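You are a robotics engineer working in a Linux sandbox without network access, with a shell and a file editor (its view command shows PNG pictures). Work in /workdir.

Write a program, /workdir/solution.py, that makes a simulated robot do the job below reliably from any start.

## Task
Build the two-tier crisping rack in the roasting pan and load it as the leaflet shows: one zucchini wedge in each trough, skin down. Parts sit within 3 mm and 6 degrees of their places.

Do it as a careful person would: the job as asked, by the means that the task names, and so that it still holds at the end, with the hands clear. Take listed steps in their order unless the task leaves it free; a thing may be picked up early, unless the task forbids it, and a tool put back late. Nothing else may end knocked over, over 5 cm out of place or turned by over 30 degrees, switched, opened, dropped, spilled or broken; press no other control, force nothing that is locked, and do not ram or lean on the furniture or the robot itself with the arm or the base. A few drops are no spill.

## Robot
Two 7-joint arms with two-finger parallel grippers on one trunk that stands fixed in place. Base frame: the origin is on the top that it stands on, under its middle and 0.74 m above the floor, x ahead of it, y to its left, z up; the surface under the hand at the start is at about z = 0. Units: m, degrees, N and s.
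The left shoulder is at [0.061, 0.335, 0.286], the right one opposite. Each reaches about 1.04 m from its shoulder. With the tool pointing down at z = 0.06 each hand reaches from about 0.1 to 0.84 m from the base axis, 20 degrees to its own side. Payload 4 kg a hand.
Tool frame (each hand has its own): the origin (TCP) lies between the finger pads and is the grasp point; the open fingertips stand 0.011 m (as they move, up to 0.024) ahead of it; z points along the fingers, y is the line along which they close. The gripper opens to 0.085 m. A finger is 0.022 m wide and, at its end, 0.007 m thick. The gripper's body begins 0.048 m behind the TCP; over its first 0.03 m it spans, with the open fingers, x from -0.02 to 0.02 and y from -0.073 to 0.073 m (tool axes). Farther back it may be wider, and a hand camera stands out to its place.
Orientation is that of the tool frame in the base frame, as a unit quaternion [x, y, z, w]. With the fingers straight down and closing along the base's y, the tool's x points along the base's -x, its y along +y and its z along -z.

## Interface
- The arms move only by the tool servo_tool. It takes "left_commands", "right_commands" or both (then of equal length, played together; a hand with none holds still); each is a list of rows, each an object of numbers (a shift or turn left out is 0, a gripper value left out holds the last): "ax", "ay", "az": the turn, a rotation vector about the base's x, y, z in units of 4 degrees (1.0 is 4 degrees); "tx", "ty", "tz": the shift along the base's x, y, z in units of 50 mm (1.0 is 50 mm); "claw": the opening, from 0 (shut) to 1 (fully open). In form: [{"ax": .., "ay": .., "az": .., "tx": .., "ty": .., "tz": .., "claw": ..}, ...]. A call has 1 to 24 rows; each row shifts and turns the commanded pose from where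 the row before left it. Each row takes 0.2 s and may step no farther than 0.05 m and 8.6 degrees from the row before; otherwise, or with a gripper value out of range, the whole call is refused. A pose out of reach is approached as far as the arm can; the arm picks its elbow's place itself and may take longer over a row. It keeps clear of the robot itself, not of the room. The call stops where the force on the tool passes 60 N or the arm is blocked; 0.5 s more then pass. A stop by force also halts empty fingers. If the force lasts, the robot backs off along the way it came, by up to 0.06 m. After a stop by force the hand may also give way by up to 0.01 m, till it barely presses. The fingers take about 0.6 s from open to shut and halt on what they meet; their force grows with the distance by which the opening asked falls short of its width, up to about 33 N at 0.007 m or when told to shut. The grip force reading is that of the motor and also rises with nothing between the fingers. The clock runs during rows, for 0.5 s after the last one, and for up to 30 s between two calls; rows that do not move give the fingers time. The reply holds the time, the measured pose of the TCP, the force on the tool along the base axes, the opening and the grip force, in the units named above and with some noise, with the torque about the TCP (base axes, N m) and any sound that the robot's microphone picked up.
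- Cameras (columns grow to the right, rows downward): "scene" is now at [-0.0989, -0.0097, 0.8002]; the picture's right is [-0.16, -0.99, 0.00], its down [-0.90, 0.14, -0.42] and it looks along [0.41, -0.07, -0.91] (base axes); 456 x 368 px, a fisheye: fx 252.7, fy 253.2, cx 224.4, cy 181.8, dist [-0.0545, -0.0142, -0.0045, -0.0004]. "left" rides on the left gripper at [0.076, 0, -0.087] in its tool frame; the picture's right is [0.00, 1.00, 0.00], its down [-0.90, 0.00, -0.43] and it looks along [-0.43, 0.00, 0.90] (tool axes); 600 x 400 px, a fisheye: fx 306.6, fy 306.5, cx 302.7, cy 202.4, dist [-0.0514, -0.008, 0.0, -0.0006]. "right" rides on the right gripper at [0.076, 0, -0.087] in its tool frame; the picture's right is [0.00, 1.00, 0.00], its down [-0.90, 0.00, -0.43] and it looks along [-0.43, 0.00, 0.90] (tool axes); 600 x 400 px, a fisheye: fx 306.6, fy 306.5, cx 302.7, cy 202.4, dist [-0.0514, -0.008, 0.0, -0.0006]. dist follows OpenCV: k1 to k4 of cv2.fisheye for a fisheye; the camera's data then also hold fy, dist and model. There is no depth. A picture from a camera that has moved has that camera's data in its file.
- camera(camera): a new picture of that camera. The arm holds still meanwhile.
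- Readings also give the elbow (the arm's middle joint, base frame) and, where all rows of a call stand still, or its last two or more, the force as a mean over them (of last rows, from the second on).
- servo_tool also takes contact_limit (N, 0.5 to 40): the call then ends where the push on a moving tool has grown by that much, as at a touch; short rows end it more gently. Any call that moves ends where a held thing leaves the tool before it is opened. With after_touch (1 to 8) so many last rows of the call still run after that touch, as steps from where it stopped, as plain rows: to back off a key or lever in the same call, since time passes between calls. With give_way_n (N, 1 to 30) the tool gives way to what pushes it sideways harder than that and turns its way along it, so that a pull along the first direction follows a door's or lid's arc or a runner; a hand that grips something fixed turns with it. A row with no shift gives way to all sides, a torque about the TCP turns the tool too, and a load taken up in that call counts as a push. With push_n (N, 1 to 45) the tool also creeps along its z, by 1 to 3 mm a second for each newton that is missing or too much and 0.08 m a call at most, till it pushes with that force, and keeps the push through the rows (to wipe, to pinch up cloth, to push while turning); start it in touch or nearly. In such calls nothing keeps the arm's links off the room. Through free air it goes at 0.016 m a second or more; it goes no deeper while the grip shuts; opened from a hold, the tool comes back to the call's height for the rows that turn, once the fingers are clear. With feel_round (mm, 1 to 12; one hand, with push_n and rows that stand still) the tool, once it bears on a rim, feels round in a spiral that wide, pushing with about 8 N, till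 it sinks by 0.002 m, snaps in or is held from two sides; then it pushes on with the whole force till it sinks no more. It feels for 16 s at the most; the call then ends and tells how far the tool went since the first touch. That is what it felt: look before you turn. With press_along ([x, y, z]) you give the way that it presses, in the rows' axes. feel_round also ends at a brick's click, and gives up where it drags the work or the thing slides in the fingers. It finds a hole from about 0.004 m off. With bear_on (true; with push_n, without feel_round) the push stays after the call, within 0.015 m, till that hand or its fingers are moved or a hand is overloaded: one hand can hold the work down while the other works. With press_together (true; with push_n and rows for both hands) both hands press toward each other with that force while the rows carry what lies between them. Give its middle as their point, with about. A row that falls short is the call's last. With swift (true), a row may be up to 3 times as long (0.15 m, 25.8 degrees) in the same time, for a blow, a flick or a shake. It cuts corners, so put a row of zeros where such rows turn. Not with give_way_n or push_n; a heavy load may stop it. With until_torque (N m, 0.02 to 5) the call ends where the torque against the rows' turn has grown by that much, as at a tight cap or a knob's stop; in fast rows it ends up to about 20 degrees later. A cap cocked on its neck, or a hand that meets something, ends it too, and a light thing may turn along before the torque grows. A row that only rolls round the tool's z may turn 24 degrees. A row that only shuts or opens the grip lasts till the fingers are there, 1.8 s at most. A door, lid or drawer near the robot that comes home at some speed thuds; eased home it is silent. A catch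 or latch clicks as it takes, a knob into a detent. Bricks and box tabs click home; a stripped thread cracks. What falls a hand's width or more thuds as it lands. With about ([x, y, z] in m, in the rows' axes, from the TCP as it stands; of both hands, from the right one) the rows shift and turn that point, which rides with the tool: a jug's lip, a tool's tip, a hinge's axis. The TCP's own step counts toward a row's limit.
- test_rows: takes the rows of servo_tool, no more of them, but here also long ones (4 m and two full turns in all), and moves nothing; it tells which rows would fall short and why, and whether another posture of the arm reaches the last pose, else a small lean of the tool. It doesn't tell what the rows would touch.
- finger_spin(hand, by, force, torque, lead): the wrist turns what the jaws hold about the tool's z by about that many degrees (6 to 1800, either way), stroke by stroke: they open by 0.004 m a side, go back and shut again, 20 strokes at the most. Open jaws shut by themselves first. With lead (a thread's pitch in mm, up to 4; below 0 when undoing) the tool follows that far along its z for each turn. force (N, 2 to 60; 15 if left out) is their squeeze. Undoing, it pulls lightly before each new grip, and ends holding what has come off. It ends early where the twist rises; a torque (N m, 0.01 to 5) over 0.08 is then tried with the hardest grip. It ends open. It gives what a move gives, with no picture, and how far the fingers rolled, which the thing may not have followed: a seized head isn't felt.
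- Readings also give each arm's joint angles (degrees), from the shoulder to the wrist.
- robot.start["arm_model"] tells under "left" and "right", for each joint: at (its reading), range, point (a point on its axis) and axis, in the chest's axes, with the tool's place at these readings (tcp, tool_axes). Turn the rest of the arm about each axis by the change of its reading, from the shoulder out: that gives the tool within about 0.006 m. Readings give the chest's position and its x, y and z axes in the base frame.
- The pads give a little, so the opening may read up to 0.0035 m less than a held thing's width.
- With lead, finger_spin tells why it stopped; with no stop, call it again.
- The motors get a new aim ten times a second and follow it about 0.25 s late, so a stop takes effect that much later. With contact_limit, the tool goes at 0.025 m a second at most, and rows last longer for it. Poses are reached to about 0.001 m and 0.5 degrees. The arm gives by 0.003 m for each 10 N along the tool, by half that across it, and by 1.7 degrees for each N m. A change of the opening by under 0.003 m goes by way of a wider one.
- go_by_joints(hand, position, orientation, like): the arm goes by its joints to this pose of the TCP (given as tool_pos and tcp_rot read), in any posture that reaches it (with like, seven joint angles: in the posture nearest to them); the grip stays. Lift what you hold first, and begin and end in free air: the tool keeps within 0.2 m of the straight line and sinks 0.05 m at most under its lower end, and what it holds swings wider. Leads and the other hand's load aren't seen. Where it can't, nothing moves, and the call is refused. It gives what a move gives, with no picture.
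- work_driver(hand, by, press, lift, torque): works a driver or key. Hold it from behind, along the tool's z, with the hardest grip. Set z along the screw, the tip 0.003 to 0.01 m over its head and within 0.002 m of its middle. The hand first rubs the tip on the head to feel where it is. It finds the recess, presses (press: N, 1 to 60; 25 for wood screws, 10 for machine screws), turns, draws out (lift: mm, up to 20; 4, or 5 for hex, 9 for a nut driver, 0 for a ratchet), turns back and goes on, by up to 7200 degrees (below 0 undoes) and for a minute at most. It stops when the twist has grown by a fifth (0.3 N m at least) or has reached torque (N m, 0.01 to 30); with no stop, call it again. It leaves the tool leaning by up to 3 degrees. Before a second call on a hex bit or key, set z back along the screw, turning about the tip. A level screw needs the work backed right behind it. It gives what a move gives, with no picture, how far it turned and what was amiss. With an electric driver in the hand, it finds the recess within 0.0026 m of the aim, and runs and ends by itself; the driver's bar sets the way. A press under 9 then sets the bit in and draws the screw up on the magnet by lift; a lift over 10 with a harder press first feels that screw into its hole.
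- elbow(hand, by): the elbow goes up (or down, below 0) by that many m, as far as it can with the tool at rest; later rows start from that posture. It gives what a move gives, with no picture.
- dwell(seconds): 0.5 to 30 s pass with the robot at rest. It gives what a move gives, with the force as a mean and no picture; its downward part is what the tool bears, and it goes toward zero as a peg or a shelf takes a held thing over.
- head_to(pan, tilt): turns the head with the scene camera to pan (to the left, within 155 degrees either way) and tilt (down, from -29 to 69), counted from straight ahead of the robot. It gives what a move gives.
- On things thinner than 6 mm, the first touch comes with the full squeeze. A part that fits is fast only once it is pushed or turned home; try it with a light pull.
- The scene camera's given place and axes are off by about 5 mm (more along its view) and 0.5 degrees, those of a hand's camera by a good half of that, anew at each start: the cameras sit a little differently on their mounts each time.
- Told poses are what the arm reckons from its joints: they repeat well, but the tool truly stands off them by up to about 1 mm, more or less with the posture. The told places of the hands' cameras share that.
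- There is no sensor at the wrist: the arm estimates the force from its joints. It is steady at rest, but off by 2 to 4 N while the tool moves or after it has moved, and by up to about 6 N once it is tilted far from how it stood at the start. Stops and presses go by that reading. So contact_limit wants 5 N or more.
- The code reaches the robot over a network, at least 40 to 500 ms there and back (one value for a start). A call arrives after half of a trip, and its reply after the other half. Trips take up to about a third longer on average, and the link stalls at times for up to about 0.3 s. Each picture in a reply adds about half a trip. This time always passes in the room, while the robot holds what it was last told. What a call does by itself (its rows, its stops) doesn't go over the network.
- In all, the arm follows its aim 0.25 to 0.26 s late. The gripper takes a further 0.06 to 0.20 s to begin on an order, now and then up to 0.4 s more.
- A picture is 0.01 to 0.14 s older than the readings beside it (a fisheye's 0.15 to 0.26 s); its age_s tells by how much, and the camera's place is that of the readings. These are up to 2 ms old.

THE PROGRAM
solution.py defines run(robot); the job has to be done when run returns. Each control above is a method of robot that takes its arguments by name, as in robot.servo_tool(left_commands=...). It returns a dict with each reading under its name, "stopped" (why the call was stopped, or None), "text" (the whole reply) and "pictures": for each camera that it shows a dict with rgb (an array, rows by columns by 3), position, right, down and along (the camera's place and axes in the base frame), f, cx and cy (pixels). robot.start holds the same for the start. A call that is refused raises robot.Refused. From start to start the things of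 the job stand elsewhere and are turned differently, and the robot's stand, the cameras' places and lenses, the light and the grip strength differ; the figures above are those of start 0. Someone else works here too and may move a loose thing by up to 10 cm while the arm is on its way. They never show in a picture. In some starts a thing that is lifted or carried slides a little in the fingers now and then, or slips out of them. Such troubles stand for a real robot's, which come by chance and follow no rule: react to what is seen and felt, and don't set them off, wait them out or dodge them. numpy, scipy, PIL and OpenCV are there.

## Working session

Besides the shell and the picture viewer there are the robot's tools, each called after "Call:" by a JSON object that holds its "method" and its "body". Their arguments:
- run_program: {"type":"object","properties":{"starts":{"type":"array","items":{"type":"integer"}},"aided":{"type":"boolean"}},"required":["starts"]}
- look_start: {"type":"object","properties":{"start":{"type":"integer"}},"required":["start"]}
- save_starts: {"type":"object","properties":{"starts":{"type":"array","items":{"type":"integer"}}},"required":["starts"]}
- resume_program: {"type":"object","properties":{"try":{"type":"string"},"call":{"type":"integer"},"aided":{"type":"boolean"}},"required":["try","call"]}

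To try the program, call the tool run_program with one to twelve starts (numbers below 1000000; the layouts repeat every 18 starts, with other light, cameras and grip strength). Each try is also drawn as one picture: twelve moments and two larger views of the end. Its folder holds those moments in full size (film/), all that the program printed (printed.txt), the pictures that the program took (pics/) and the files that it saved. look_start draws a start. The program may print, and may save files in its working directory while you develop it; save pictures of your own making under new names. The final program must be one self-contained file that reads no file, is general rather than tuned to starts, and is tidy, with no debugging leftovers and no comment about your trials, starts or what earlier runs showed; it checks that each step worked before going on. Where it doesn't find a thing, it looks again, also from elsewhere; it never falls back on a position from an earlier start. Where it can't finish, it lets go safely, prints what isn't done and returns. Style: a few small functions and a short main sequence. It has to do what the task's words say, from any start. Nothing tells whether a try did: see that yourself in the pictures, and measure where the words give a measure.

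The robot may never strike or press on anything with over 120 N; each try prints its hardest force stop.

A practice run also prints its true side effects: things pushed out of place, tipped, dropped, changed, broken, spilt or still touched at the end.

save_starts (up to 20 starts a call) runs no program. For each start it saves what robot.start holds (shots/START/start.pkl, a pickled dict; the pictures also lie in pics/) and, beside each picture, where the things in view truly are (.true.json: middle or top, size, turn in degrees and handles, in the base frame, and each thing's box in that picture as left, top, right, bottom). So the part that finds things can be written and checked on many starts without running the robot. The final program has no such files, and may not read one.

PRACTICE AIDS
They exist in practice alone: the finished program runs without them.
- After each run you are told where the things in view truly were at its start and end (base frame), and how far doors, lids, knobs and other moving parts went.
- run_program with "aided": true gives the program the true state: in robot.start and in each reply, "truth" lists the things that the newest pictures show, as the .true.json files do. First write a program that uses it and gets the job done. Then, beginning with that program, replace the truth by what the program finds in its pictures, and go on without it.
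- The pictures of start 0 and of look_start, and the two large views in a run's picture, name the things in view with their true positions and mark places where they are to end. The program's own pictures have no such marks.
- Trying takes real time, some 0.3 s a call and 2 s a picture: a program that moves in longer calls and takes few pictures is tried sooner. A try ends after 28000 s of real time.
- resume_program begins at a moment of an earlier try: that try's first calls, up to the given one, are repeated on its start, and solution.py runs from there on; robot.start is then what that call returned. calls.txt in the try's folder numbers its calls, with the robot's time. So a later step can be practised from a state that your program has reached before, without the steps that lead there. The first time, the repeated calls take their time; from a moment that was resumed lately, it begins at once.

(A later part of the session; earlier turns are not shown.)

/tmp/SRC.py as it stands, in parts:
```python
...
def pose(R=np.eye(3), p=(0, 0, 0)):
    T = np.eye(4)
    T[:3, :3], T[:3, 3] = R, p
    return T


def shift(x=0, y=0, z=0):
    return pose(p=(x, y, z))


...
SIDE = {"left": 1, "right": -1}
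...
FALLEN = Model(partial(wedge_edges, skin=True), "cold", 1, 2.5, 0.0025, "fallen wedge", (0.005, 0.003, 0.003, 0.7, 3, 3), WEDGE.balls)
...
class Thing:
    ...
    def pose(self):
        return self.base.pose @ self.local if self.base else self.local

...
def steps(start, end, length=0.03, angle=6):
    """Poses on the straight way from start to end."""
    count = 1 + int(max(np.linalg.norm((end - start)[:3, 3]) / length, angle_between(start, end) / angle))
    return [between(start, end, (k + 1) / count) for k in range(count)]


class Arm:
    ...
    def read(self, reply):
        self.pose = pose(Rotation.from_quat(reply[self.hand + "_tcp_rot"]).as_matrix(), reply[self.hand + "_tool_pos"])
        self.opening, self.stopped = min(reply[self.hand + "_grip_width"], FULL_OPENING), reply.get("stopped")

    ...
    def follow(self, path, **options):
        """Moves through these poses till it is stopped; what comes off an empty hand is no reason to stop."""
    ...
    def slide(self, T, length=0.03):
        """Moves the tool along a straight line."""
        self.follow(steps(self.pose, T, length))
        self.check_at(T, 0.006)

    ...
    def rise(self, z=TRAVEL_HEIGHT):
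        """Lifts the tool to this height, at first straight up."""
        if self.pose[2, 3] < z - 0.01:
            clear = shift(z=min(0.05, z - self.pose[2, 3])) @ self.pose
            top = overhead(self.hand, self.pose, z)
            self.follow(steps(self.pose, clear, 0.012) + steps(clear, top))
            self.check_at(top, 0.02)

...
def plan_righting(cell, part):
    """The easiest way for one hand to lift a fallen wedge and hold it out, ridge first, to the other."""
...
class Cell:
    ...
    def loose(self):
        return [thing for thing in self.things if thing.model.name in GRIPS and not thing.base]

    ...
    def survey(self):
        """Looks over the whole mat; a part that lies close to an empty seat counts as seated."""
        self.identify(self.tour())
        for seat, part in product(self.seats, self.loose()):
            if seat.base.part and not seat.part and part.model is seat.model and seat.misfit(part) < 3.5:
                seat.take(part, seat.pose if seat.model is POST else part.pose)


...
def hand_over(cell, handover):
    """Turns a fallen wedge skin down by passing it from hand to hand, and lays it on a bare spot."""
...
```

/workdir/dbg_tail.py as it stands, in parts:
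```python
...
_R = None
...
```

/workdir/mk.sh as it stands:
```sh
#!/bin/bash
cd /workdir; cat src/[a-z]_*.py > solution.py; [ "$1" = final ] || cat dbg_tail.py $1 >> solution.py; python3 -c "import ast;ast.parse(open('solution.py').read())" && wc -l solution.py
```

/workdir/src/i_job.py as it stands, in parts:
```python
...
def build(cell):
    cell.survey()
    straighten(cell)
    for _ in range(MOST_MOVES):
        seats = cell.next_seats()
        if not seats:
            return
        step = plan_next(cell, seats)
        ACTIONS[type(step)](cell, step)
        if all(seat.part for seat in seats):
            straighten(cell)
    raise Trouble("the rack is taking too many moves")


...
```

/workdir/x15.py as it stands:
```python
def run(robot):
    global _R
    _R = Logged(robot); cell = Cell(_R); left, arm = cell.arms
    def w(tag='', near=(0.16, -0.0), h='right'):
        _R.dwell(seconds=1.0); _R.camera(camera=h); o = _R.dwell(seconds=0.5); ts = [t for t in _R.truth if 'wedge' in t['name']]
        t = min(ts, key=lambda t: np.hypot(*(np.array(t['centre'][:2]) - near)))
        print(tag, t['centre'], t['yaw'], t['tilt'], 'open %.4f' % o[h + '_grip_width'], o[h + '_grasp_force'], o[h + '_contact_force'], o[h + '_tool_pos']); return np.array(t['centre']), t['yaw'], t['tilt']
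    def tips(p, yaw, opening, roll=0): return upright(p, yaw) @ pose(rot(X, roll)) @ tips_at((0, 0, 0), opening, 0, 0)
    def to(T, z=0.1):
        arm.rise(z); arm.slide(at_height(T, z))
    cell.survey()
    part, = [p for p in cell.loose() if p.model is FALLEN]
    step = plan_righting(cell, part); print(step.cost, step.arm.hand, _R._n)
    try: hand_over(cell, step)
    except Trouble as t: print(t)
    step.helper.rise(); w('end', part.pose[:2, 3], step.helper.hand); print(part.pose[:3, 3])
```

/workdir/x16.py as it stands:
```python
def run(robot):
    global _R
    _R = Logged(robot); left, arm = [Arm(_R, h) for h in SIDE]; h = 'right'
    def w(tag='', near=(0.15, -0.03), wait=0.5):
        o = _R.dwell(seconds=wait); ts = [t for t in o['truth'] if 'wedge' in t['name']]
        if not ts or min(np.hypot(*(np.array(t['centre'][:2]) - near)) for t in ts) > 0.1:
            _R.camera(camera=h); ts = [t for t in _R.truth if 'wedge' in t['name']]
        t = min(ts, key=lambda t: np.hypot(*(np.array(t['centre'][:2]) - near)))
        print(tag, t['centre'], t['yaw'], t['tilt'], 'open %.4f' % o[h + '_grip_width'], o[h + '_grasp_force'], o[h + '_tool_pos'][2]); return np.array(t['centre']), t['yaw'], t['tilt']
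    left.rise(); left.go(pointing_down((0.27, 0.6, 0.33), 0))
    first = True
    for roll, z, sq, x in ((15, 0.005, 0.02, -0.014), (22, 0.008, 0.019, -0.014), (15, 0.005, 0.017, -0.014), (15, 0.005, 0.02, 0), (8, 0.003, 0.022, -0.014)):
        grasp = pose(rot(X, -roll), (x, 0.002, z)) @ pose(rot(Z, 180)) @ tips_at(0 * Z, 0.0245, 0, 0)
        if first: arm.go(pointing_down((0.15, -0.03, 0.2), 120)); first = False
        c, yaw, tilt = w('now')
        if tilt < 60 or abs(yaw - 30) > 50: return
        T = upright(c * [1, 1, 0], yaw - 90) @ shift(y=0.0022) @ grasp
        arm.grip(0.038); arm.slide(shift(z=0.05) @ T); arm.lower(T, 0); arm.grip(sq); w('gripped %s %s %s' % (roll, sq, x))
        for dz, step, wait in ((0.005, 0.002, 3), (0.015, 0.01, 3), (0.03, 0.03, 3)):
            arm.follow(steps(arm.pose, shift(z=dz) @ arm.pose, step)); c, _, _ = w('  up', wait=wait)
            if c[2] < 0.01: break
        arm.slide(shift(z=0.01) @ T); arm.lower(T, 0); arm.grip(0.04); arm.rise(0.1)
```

```bash
cd /workdir && python3 - <<'E'
s=open('x16.py').read()
s=s.replace("left, arm = [Arm(_R, h) for h in SIDE]","cell = Cell(_R); left, arm = cell.arms")
s=s.replace("((15, 0.005, 0.02, -0.014), (22, 0.008, 0.019, -0.014), (15, 0.005, 0.017, -0.014), (15, 0.005, 0.02, 0), (8, 0.003, 0.022, -0.014))","((15, 0.0048, 0.02, -0.014),) * 3")
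a=s.index("        for dz, step"); b=s.index("        arm.slide(shift(z=0.01) @ T)")
s=s[:a]+"        arm.follow(steps(arm.pose, shift(z=0.05) @ arm.pose, 0.012) + steps(shift(z=0.05) @ arm.pose, shift(z=0.136) @ arm.pose)); c, _, _ = w('  up', wait=3)\n        if c[2] < 0.01: continue\n"+s[b:]
s=s.replace("if tilt < 60 or abs(yaw - 30) > 50: return","if tilt < 60 or abs(yaw - 30) > 50: break")
s+='''    cell.survey()
    part, = [p for p in cell.loose() if p.model is FALLEN]
    step = plan_righting(cell, part); print(step.cost, step.arm.hand, _R._n)
    try: hand_over(cell, step)
    except Trouble as t: print(t)
    h = step.helper.hand; step.helper.rise(); w('end', part.pose[:2, 3]); print(part.pose[:3, 3])
'''
open('x16.py','w').write(s)
E
./mk.sh x16.py
```

```text
1807 solution.py
```

Call:
{"method": "resume_program", "body": {"try": "046_start9", "call": 67, "aided": true}}

```text
start 9: the program ran to its end; ended at 375 s after 142 calls; force stops 0; side effects: none; picture: runs/049_start9/film.png
truly, at the start (base frame, m): roasting pan middle [0.336, -0.032, 0.012], turned -87.0 degrees; trough tray middle [0.28, -0.35, 0.036], turned -90.0 degrees; zucchini wedge middle [0.259, 0.32, 0.028], turned -131.0 degrees; zucchini wedge middle [0.143, 0.238, 0.015], turned 169.0 degrees; zucchini wedge middle [0.318, 0.199, 0.028], turned 43.0 degrees; zucchini wedge middle [0.114, 0.062, 0.015], turned -1.0 degrees; trough tray middle [0.418, -0.35, 0.036], turned -90.0 degrees; zucchini wedge middle [0.269, 0.436, 0.017], turned 17.0 degrees; zucchini wedge middle [0.492, 0.318, 0.022], turned -67.0 degrees; zucchini wedge middle [0.472, 0.208, 0.015], turned 6.0 degrees; zucchini wedge middle [0.408, 0.432, 0.015], turned -134.0 degrees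; rack post middle [0.485, -0.133, 0.037], turned -10.0 degrees; rack post middle [0.477, -0.171, 0.037], turned 9.0 degrees; rack post middle [0.141, -0.185, 0.037], turned 64.0 degrees; rack post middle [0.208, -0.17, 0.037], turned 151.0 degrees; leaflet middle [0.613, -0.018, 0.133], turned -91.0 degrees
truly, at the end (base frame, m): roasting pan middle [0.336, -0.032, 0.012], turned -87.0 degrees; trough tray middle [0.28, -0.35, 0.036], turned -90.0 degrees; zucchini wedge middle [0.259, 0.32, 0.028], turned -131.0 degrees; zucchini wedge middle [0.143, 0.238, 0.015], turned 169.0 degrees; zucchini wedge middle [0.318, 0.199, 0.028], turned 43.0 degrees; zucchini wedge middle [0.07, -0.126, 0.015], turned 0.0 degrees; trough tray middle [0.418, -0.35, 0.036], turned -90.0 degrees; zucchini wedge middle [0.269, 0.436, 0.017], turned 17.0 degrees; zucchini wedge middle [0.492, 0.318, 0.022], turned -67.0 degrees; zucchini wedge middle [0.472, 0.208, 0.015], turned 6.0 degrees; zucchini wedge middle [0.408, 0.432, 0.015], turned -134.0 degrees; rack post middle [0.485, -0.133, 0.037], turned -10.0 degrees; rack post middle [0.477, -0.171, 0.037], turned 9.0 degrees; rack post middle [0.141, -0.185, 0.037], turned 64.0 degrees; rack post middle [0.208, -0.17, 0.037], turned 151.0 degrees; red napkin middle [0.298, -0.618, 0.02], its own corners [[0.263, -0.562, 0.001], [0.216, -0.631, 0.003], [0.271, -0.699, 0.016], [0.41, -0.534, 0.024]], 24% lying open
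now [0.148, -0.032, 0.008] 30.0 123 open 0.0448 0.1 0.1998
gripped 15 0.02 -0.014 [0.148, -0.032, 0.008] 30.0 123 open 0.0244 14.6 0.0279
  up [0.148, -0.032, 0.144] 30.0 123 open 0.0244 14.8 0.1637
now [0.148, -0.033, 0.008] 30.0 123 open 0.0404 0.0 0.0998
gripped 15 0.02 -0.014 [0.147, -0.033, 0.008] 30.0 123 open 0.0240 15.1 0.0281
  up [0.148, -0.033, 0.144] 30.0 123 open 0.0240 14.5 0.1641
now [0.147, -0.032, 0.008] 30.0 123 open 0.0404 0.0 0.0994
gripped 15 0.02 -0.014 [0.146, -0.033, 0.008] 30.0 123 open 0.0236 14.0 0.029
  up [0.146, -0.033, 0.144] 30.0 123 open 0.0236 14.6 0.1649
0.8038076586761136 right 102
end [0.07, -0.126, 0.015] 0.0 0 open 0.0360 0.0 0.2297
[ 0.07  -0.128  0.   ]
```

```bash
cd /workdir; cat runs/049*/notes.txt | cut -c1-200
```

```text
  4   120 REFUSED go_by_joints it found no way there; nothing moved
 12   143   lower gap -0.2  xy [0.3, 0.2] [0.0, -1.0, 3.0]
 13   144   grip 0.020 -> 0.0244 14.5
 19   156   lower gap 0.1  xy [0.4, -0.5] [-1.0, -1.1, 1.6]
 26   167   lower gap -0.3  xy [0.3, -0.3] [-1.0, -1.0, 2.5]
 27   169   grip 0.020 -> 0.0240 14.5
 33   180   lower gap 0.8  xy [0.2, 0.4] [1.0, -1.1, 1.1]
 40   192   lower gap 0.7  xy [-0.0, -0.8] [-0.5, -1.2, 3.1]
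 41   193   grip 0.020 -> 0.0236 14.6
 47   205   lower gap 0.9  xy [-0.1, -0.3] [-0.5, -1.3, 3.3]
102   286 found ro0.00 pl0.38 le0.81 tr0.75 tr0.70 we0.97 we0.95 we0.91 we0.89 we0.89 we0.83 weS41_0.78 faL0.65 po0.70 po0.68 po0.62 po0.56 cl0.00
106   309   fit fallen wedge  1 0.70 OK [2.4, -1.2, -0.0] [-0.1, 0.5, -0.8] err [0.6, -1.3, -4.3] tilt 58/123
110   314   fit fallen wedge  2 0.59 OK [0.4, -0.5, 0.5] [0.0, 0.2, 0.7] err [0.7, -1.8, -5.0] tilt 58/123
113   320   lower gap -1.8  xy [-0.0, 0.3] [0.0, -0.1, 2.0]
114   321   grip 0.020 -> 0.0244 15.8
123   340   fit wedge held 1 0.85 OK [-3.1, -0.4, 2.2] [0.1, -0.2, -0.3] err [2.3, 1.4, 0.2] tilt 69/70
126   342   fit wedge held 2 0.76 OK [-0.1, 0.3, 0.1] [0.3, 0.5, 0.0] err [2.3, 1.4, 0.4] tilt 70/70
129   348   grip 0.026 -> 0.0300 13.3
132   356 PUTBACK
137   370   lower gap 1.3 touch xy [0.2, -0.3] [-0.8, -0.2, -0.1]
```

```bash
cd /workdir && ./mk.sh && wc -l solution.py src/*.py && cat src/i_job.py
```

```text
1779 solution.py
  1779 solution.py
   190 src/a_geom.py
   140 src/b_view.py
   145 src/c_models.py
    66 src/d_find.py
   152 src/e_scene.py
   129 src/f_arm.py
   314 src/g_plan.py
   196 src/h_cell.py
   354 src/i_job.py
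  3465 total


# ---------------------------------------------------------------- moving one part

IN_HAND = {"tray": (0.003, 0.0005, 0.003, 1, 3, 0.4), "post": None, "wedge": (0.003, 0.0005, 0.003, 0, 3, 0.4)}
OVERTRAVEL = {"tray": 0.004, "post": 0.016, "wedge": 0}
SEATED = {"tray": (0.002, 0.002, 0.0007, 0.3, 0.3, 1), "wedge": (0.003, 0.001, 0.0007, 5, 1, 2)}
CARRY_HEIGHT = 0.135
PLACE_HOVER = 0.04


def find_again(cell, part, views):
    if not cell.update(part, views):
        cell.doubts.append(part.pose)
        raise Trouble(f"the {part.model.name} is not where it was")


def approach(cell, arm, part, grip, aim):
    """Comes to hover over a part and measures it on the way; aim() tells where the tool is to go."""
    cell.park(but=arm)
    arm.rise()
    arm.go(overhead(arm.hand, shift(z=grip.hover) @ aim() @ shift(z=-0.08), TRAVEL_HEIGHT))
    arm.grip(FULL_OPENING)
    views = [arm.look()]
    for thing in cell.things:
        reach = {PLATTER.name: 0.2, WEDGE.name: 0.11, POST.name: 0.11}.get(thing.model.name, 0)
        if thing is not part and not thing.base and apart(thing.pose, part.pose) < reach:
            cell.update(thing, views)
    find_again(cell, part, views)
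    arm.grip(grip.opening)
    arm.slide(shift(z=grip.hover) @ aim())
    find_again(cell, part, views + [arm.look()])
    tool = aim()
    arm.slide(shift(z=grip.hover - 0.005) @ tool)
    return tool


def check_held(cell, arm, part, views=()):
    name = part.model.name
    if abs(arm.opening - GRIPS[name].width) > 0.003 or (views and not cell.update(part, views, IN_HAND[name])):
        raise Trouble(f"the {name} slipped in the fingers")


def close_on(cell, arm, part, tool):
    cell.failed_picks.append(tool)
    if arm.lower(tool, 0.002) > 0.003:
        raise Trouble(f"the fingers landed on something beside the {part.model.name}")
    arm.grip(GRIPS[part.model.name].squeeze)
    if arm.opening < 0.003:
        cell.doubts.append(part.pose)
    check_held(cell, arm, part)


def lift(cell, arm, part, origin):
    part.put(origin, arm)
    arm.taken = part, origin, arm.pose
    arm.rise(CARRY_HEIGHT + arm.pose[2, 3] - lowest(part.balls()))
    check_held(cell, arm, part)
    cell.failed_picks.pop()


def pick_up(cell, move):
    """Takes the part, choosing the grip anew with each closer look; returns the move as it then stands."""
    arm, part = move.arm, move.part

    def aim():
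        nonlocal move
        like = move.turned @ move.grasp
        move = plan(cell, [arm], [part], [move.seat], like)
        if not move.arm:
            cell.failed_picks.append(like)
            raise Trouble(f"there is no room to take the {part.model.name}")
        return move.turned @ move.grasp

    close_on(cell, arm, part, approach(cell, arm, part, GRIPS[part.model.name], aim))
    lift(cell, arm, part, move.turned)
    return move


def carry(arm, part, tool):
    """Brings a held part to high above the tool pose and a little behind it, where the camera sees past it."""
    height = CARRY_HEIGHT + tool[2, 3] - lowest(moved(tool @ part.local, part.model.balls))
    arm.rise(height)
    arm.sweep(overhead(arm.hand, tool @ shift(x=-0.04), height))


def set_down(cell, move):
    """Carries the part to its seat, measuring both on the way, and lets go once it is down."""
    arm, part, seat = move.arm, move.part, move.seat
    guide = seat.base and (cell.pan if seat.model is TRAY else seat.base.part)

    def tool():
        return seat.tool(move.placed @ inv(part.local))

    def measure(views):
        check_held(cell, arm, part, views[-1:])
        if guide and not cell.update(guide, views):
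            raise Trouble(f"the {guide.model.name} is not where it was")
        if effort(cell, arm, tool(), GRIPS[part.model.name].release, cell.obstacles(arm, [part]), 0.003) == np.inf:
            raise Trouble(f"the {part.model.name} has slid too far in the fingers")

    carry(arm, part, tool())
    views = [arm.look()]
    measure(views)
    for _ in range(3):
        arm.slide(seat.above(tool(), PLACE_HOVER))
        measure(views + [arm.look()])
        arm.slide(seat.above(tool(), PLACE_HOVER - 0.005))
        if arm.lower(tool(), OVERTRAVEL[part.model.name]) < 0.003:
            break
        arm.withdraw(seat.above(arm.pose, 0.02))
    else:
        raise Trouble(f"the {part.model.name} would not go into its place")
    arm.grip(GRIPS[part.model.name].release)
    seat.take(part, seat.pose)
    arm.taken = None
    arm.withdraw(seat.above(arm.pose, 0.07))


def check_seated(cell, seat, views):
    if not (socket_filled(views, seat.part.pose) if seat.model is POST else
            cell.update(seat.part, views, SEATED[seat.model.name], 2 if seat.model is TRAY else 1)):
        cell.vacate(seat)
        raise Trouble(f"the {seat.name} is not in its place")


def transfer(cell, move):
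    move = pick_up(cell, move)
    set_down(cell, move)
    if move.seat.base:
        move.arm.grip(FULL_OPENING)
        views = [move.arm.look()]
        if move.seat.model is not TRAY:
            cell.update(move.seat.base.part, views)
        check_seated(cell, move.seat, views)


def push(cell, shove):
    """Slides a part where it lies: by its handle, its ridge or its end."""
    arm, part, grip = shove.arm, shove.part, shove.grip
    tool = approach(cell, arm, part, grip, lambda: squared(cell, part) @ shove.grasp)
    start = squared(cell, part)
    if arm.lower(tool, 0.001) > 0.005:
        raise Trouble(f"the fingers landed on something beside the {part.model.name}")
    if arm.stopped:
        arm.slide(shift(z=0.0015) @ arm.pose)
    arm.grip(grip.squeeze)
    end = start @ shove.way @ inv(start) @ arm.pose
    raised = at_height(arm.pose, end[2, 3])
    arm.follow(steps(arm.pose, raised, 0.002) + steps(raised, end, 0.002, 2), contact_limit=10)
    arm.home_in(end)
    arm.grip(grip.release)
    part.put(start @ shove.way, part.base)
    arm.withdraw(shift(z=0.07) @ arm.pose)
    part.shoves += 1
    cell.cloth_dragged += (part.pose - start)[:2, 3] * (part.in_cloth > STUCK_IN_CLOTH)
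    arm.grip(FULL_OPENING)
    find_again(cell, part, [arm.look()])


def put_back(cell, arm, part, origin, tool):
    """Returns a held part to where it was taken from, the same way up if the hand has room for that."""
    if effort(cell, arm, origin @ inv(part.local), GRIPS[part.model.name].release, cell.obstacles(arm, [part]), 0.003) < np.inf:
        tool = origin @ inv(part.local)
    carry(arm, part, tool)
    arm.slide(shift(z=0.06) @ tool)
    arm.lower(tool, 0.003)


def lay_down(cell, arm):
    """Lays the wedge that an arm has freed on its spare place."""
    part, place, _ = arm.taken
    cell.park(but=arm)
    check_held(cell, arm, part)
    put_back(cell, arm, *arm.taken)
    arm.grip(GRIPS["wedge"].opening)
    part.put(place, None)
    arm.taken, part.in_cloth = None, 0.0


def pin_cloth(helper, pin):
    """Presses the cloth down with both fingertips and keeps it so."""
    helper.grip(PIN_OPENING)
    helper.go(overhead(helper.hand, pin @ shift(z=-0.2), TRAVEL_HEIGHT))
    helper.slide(pin @ shift(z=-0.08))
    helper.follow(steps(helper.pose, pin, 0.004), contact_limit=10)
    helper.servo([{}] * 8, push_n=12, bear_on=True)
    helper.check_at(pin, 0.025)


def push_cloth_back(cell, helper, part):
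    """Lets the fingers that held the cloth down push it back, if it has been dragged far."""
    start = at_height(helper.pose, PLATTER_RIM + 0.008 + fingertip(PIN_OPENING))
    end = shift(*-1.2 * cell.cloth_dragged) @ start
    if apart(start, end) > 0.07 and effort(cell, helper, end, PIN_OPENING, cell.obstacles(helper, [part, cell.cloth])) < np.inf:
        helper.withdraw(start)
        helper.follow(steps(helper.pose, start, 0.008) + steps(start, end, 0.008), contact_limit=15)
        cell.cloth_dragged = np.zeros(2)


def draw_out(cell, draw):
    """Pulls a stuck wedge out of the cloth and lays it on a bare spot."""
    arm, helper, part, grip = draw.arm, draw.helper, draw.part, GRIPS["wedge"]
    place = spare_place(cell, arm, part, draw.grasp)
    close_on(cell, arm, part, approach(cell, arm, part, grip, lambda: footprint(part) @ draw.grasp))
    start = footprint(part)
    pin_cloth(helper, start @ draw.pin)
    part.put(start, arm)
    for way in PULL:
        arm.slide(start @ way @ draw.grasp, 0.003)
    arm.taken = part, place, place @ draw.grasp
    push_cloth_back(cell, helper, part)
    helper.withdraw(helper.pose @ shift(z=-0.12))
    lay_down(cell, arm)


def hand_over(cell, handover):
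    """Turns a fallen wedge skin down by passing it from hand to hand, and lays it on a bare spot."""
    arm, helper, part, taken = handover.arm, handover.helper, handover.part, handover.taken
    tool = approach(cell, arm, part, GRIPS[FALLEN.name], lambda: squared(cell, part) @ handover.grasp)
    close_on(cell, arm, part, tool)
    lift(cell, arm, part, squared(cell, part))
    arm.rise(HANDOVER[2])
    arm.sweep(handover.shown @ handover.grasp)
    helper.grip(FULL_OPENING)
    helper.go(part.pose @ taken @ shift(z=-0.12))
    part.model, views = WEDGE, []
    place = spare_place(cell, helper, part, taken)
    for gap in (0.09, 0.055):
        helper.slide(part.pose @ taken @ shift(z=-gap))
        views.append(helper.look())
        find_again(cell, part, views)
    helper.grip(PIN_OPENING)
    helper.slide(part.pose @ taken, 0.005)
    helper.grip(GRIPS["wedge"].squeeze)
    check_held(cell, helper, part)
    arm.grip(PIN_OPENING)
    part.put(helper.pose @ inv(taken), helper)
    arm.taken, helper.taken = None, (part, place, place @ taken)
    arm.withdraw(arm.pose @ shift(z=-0.1))
    lay_down(cell, helper)


def let_go(cell):
    """Empties both hands and lifts them clear."""
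    for arm in cell.arms:
        if arm.taken and arm.opening > GRIPS[arm.taken[0].model.name].squeeze + 0.001:
            put_back(cell, arm, *arm.taken)
        arm.grip(min(arm.opening + 0.006, FULL_OPENING))
        arm.taken, cell.things = None, [thing for thing in cell.things if thing.base is not arm]
        arm.rise()


# ---------------------------------------------------------------- the job

MOST_SETBACKS, MOST_MOVES, MOST_CORRECTIONS = 5, 40, 4
GOOD_FIT = {"tray": 0.55, "post": 1, "wedge": 0.62}
ACTIONS = {Move: transfer, Shove: push, Draw: draw_out, Handover: hand_over}


def choose_inspector(cell):
    """The arm, and its turn over the pan, that best sees both tiers."""
    def cost(choice):
        arm, yaw = choice
        return sum(effort(cell, arm, T, FULL_OPENING, cell.obstacles(arm, []))
                   for (seat,) in cell.stages[::3] for T in inspection_poses(seat, yaw))

    return min(product(cell.arms, (0, 180)), key=cost)


def inspection_poses(seat, yaw):
    return [seat.ideal @ pointing_down((0, y, 0.16), yaw) for y in (-0.115, 0.115)]


def inspect(cell):
    """Measures the topmost tray and its load against the pan.

    The upper tray hides the pan's rim, so it is measured by the same arm against the pan as that arm saw it before."""
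    seats = cell.top_seats()
    known = cell.gauge is not None and apart(cell.gauge, cell.pan.pose) < 0.005 and angle_between(cell.gauge, cell.pan.pose) < 2
    if not known:
        cell.inspector = choose_inspector(cell)
    arm, yaw = cell.inspector
    tools, views = inspection_poses(seats[0], yaw), []
    cell.park(but=arm)
    arm.rise()
    arm.grip(FULL_OPENING)
    arm.go(overhead(arm.hand, tools[0], TRAVEL_HEIGHT))
    for T in tools:
        arm.slide(T)
        views.append(arm.look())
    if known and seats[0].base.part is not cell.pan:
        cell.pan.put(cell.gauge, None)
    else:
        find_again(cell, cell.pan, views)
        cell.gauge = cell.pan.pose
    for seat in seats:
        check_seated(cell, seat, sorted(views, key=lambda view: -apart(view.camera, seat.pose)))


def straighten(cell):
    """Corrects the seated parts that are in view till all sit well; an empty tray that can't be shoved is to be set anew."""
    corrections = Counter()
    while cell.top_seats():
        inspect(cell)
        poor = [seat for seat in cell.top_seats()
                if seat.misfit() > GOOD_FIT[seat.model.name] and corrections[seat] < MOST_CORRECTIONS]
        if not poor:
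            return
        for seat in poor[:1] if poor[0].model is TRAY else poor:
            shove = plan_correction(cell, seat)
            corrections[seat] += 1
            if shove.cost < np.inf:
                push(cell, shove)
            elif seat.model is TRAY and seat.misfit() > 1 and len(cell.top_seats()) == 1:
                return cell.vacate(seat)


def build(cell):
    cell.survey()
    straighten(cell)
    for _ in range(MOST_MOVES):
        seats = cell.next_seats()
        if not seats:
            return
        step = plan_next(cell, seats)
        ACTIONS[type(step)](cell, step)
        if all(seat.part for seat in seats):
            straighten(cell)
    raise Trouble("the rack is taking too many moves")


def attempt(step, cell):
    try:
        step(cell)
    except Trouble as trouble:
        print(f"Setback: {trouble}.")
        return False
    return True


def report(cell):
    undone = [f"{seat.name} {'out of place' if seat.part else 'missing'}" for seat in cell.seats
              if not seat.part or seat.misfit() > 1]
    print("Not done: " + "; ".join(undone) + "." if undone else "The rack is built and loaded.")


def run(robot):
    cell, setbacks = Cell(robot), Counter()
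    while max(setbacks.values(), default=0) < MOST_SETBACKS and not attempt(build, cell):
        attempt(let_go, cell)
        setbacks[sum(seat.part is not None for seat in cell.seats)] += 1
    attempt(Cell.park, cell)
    report(cell)
```

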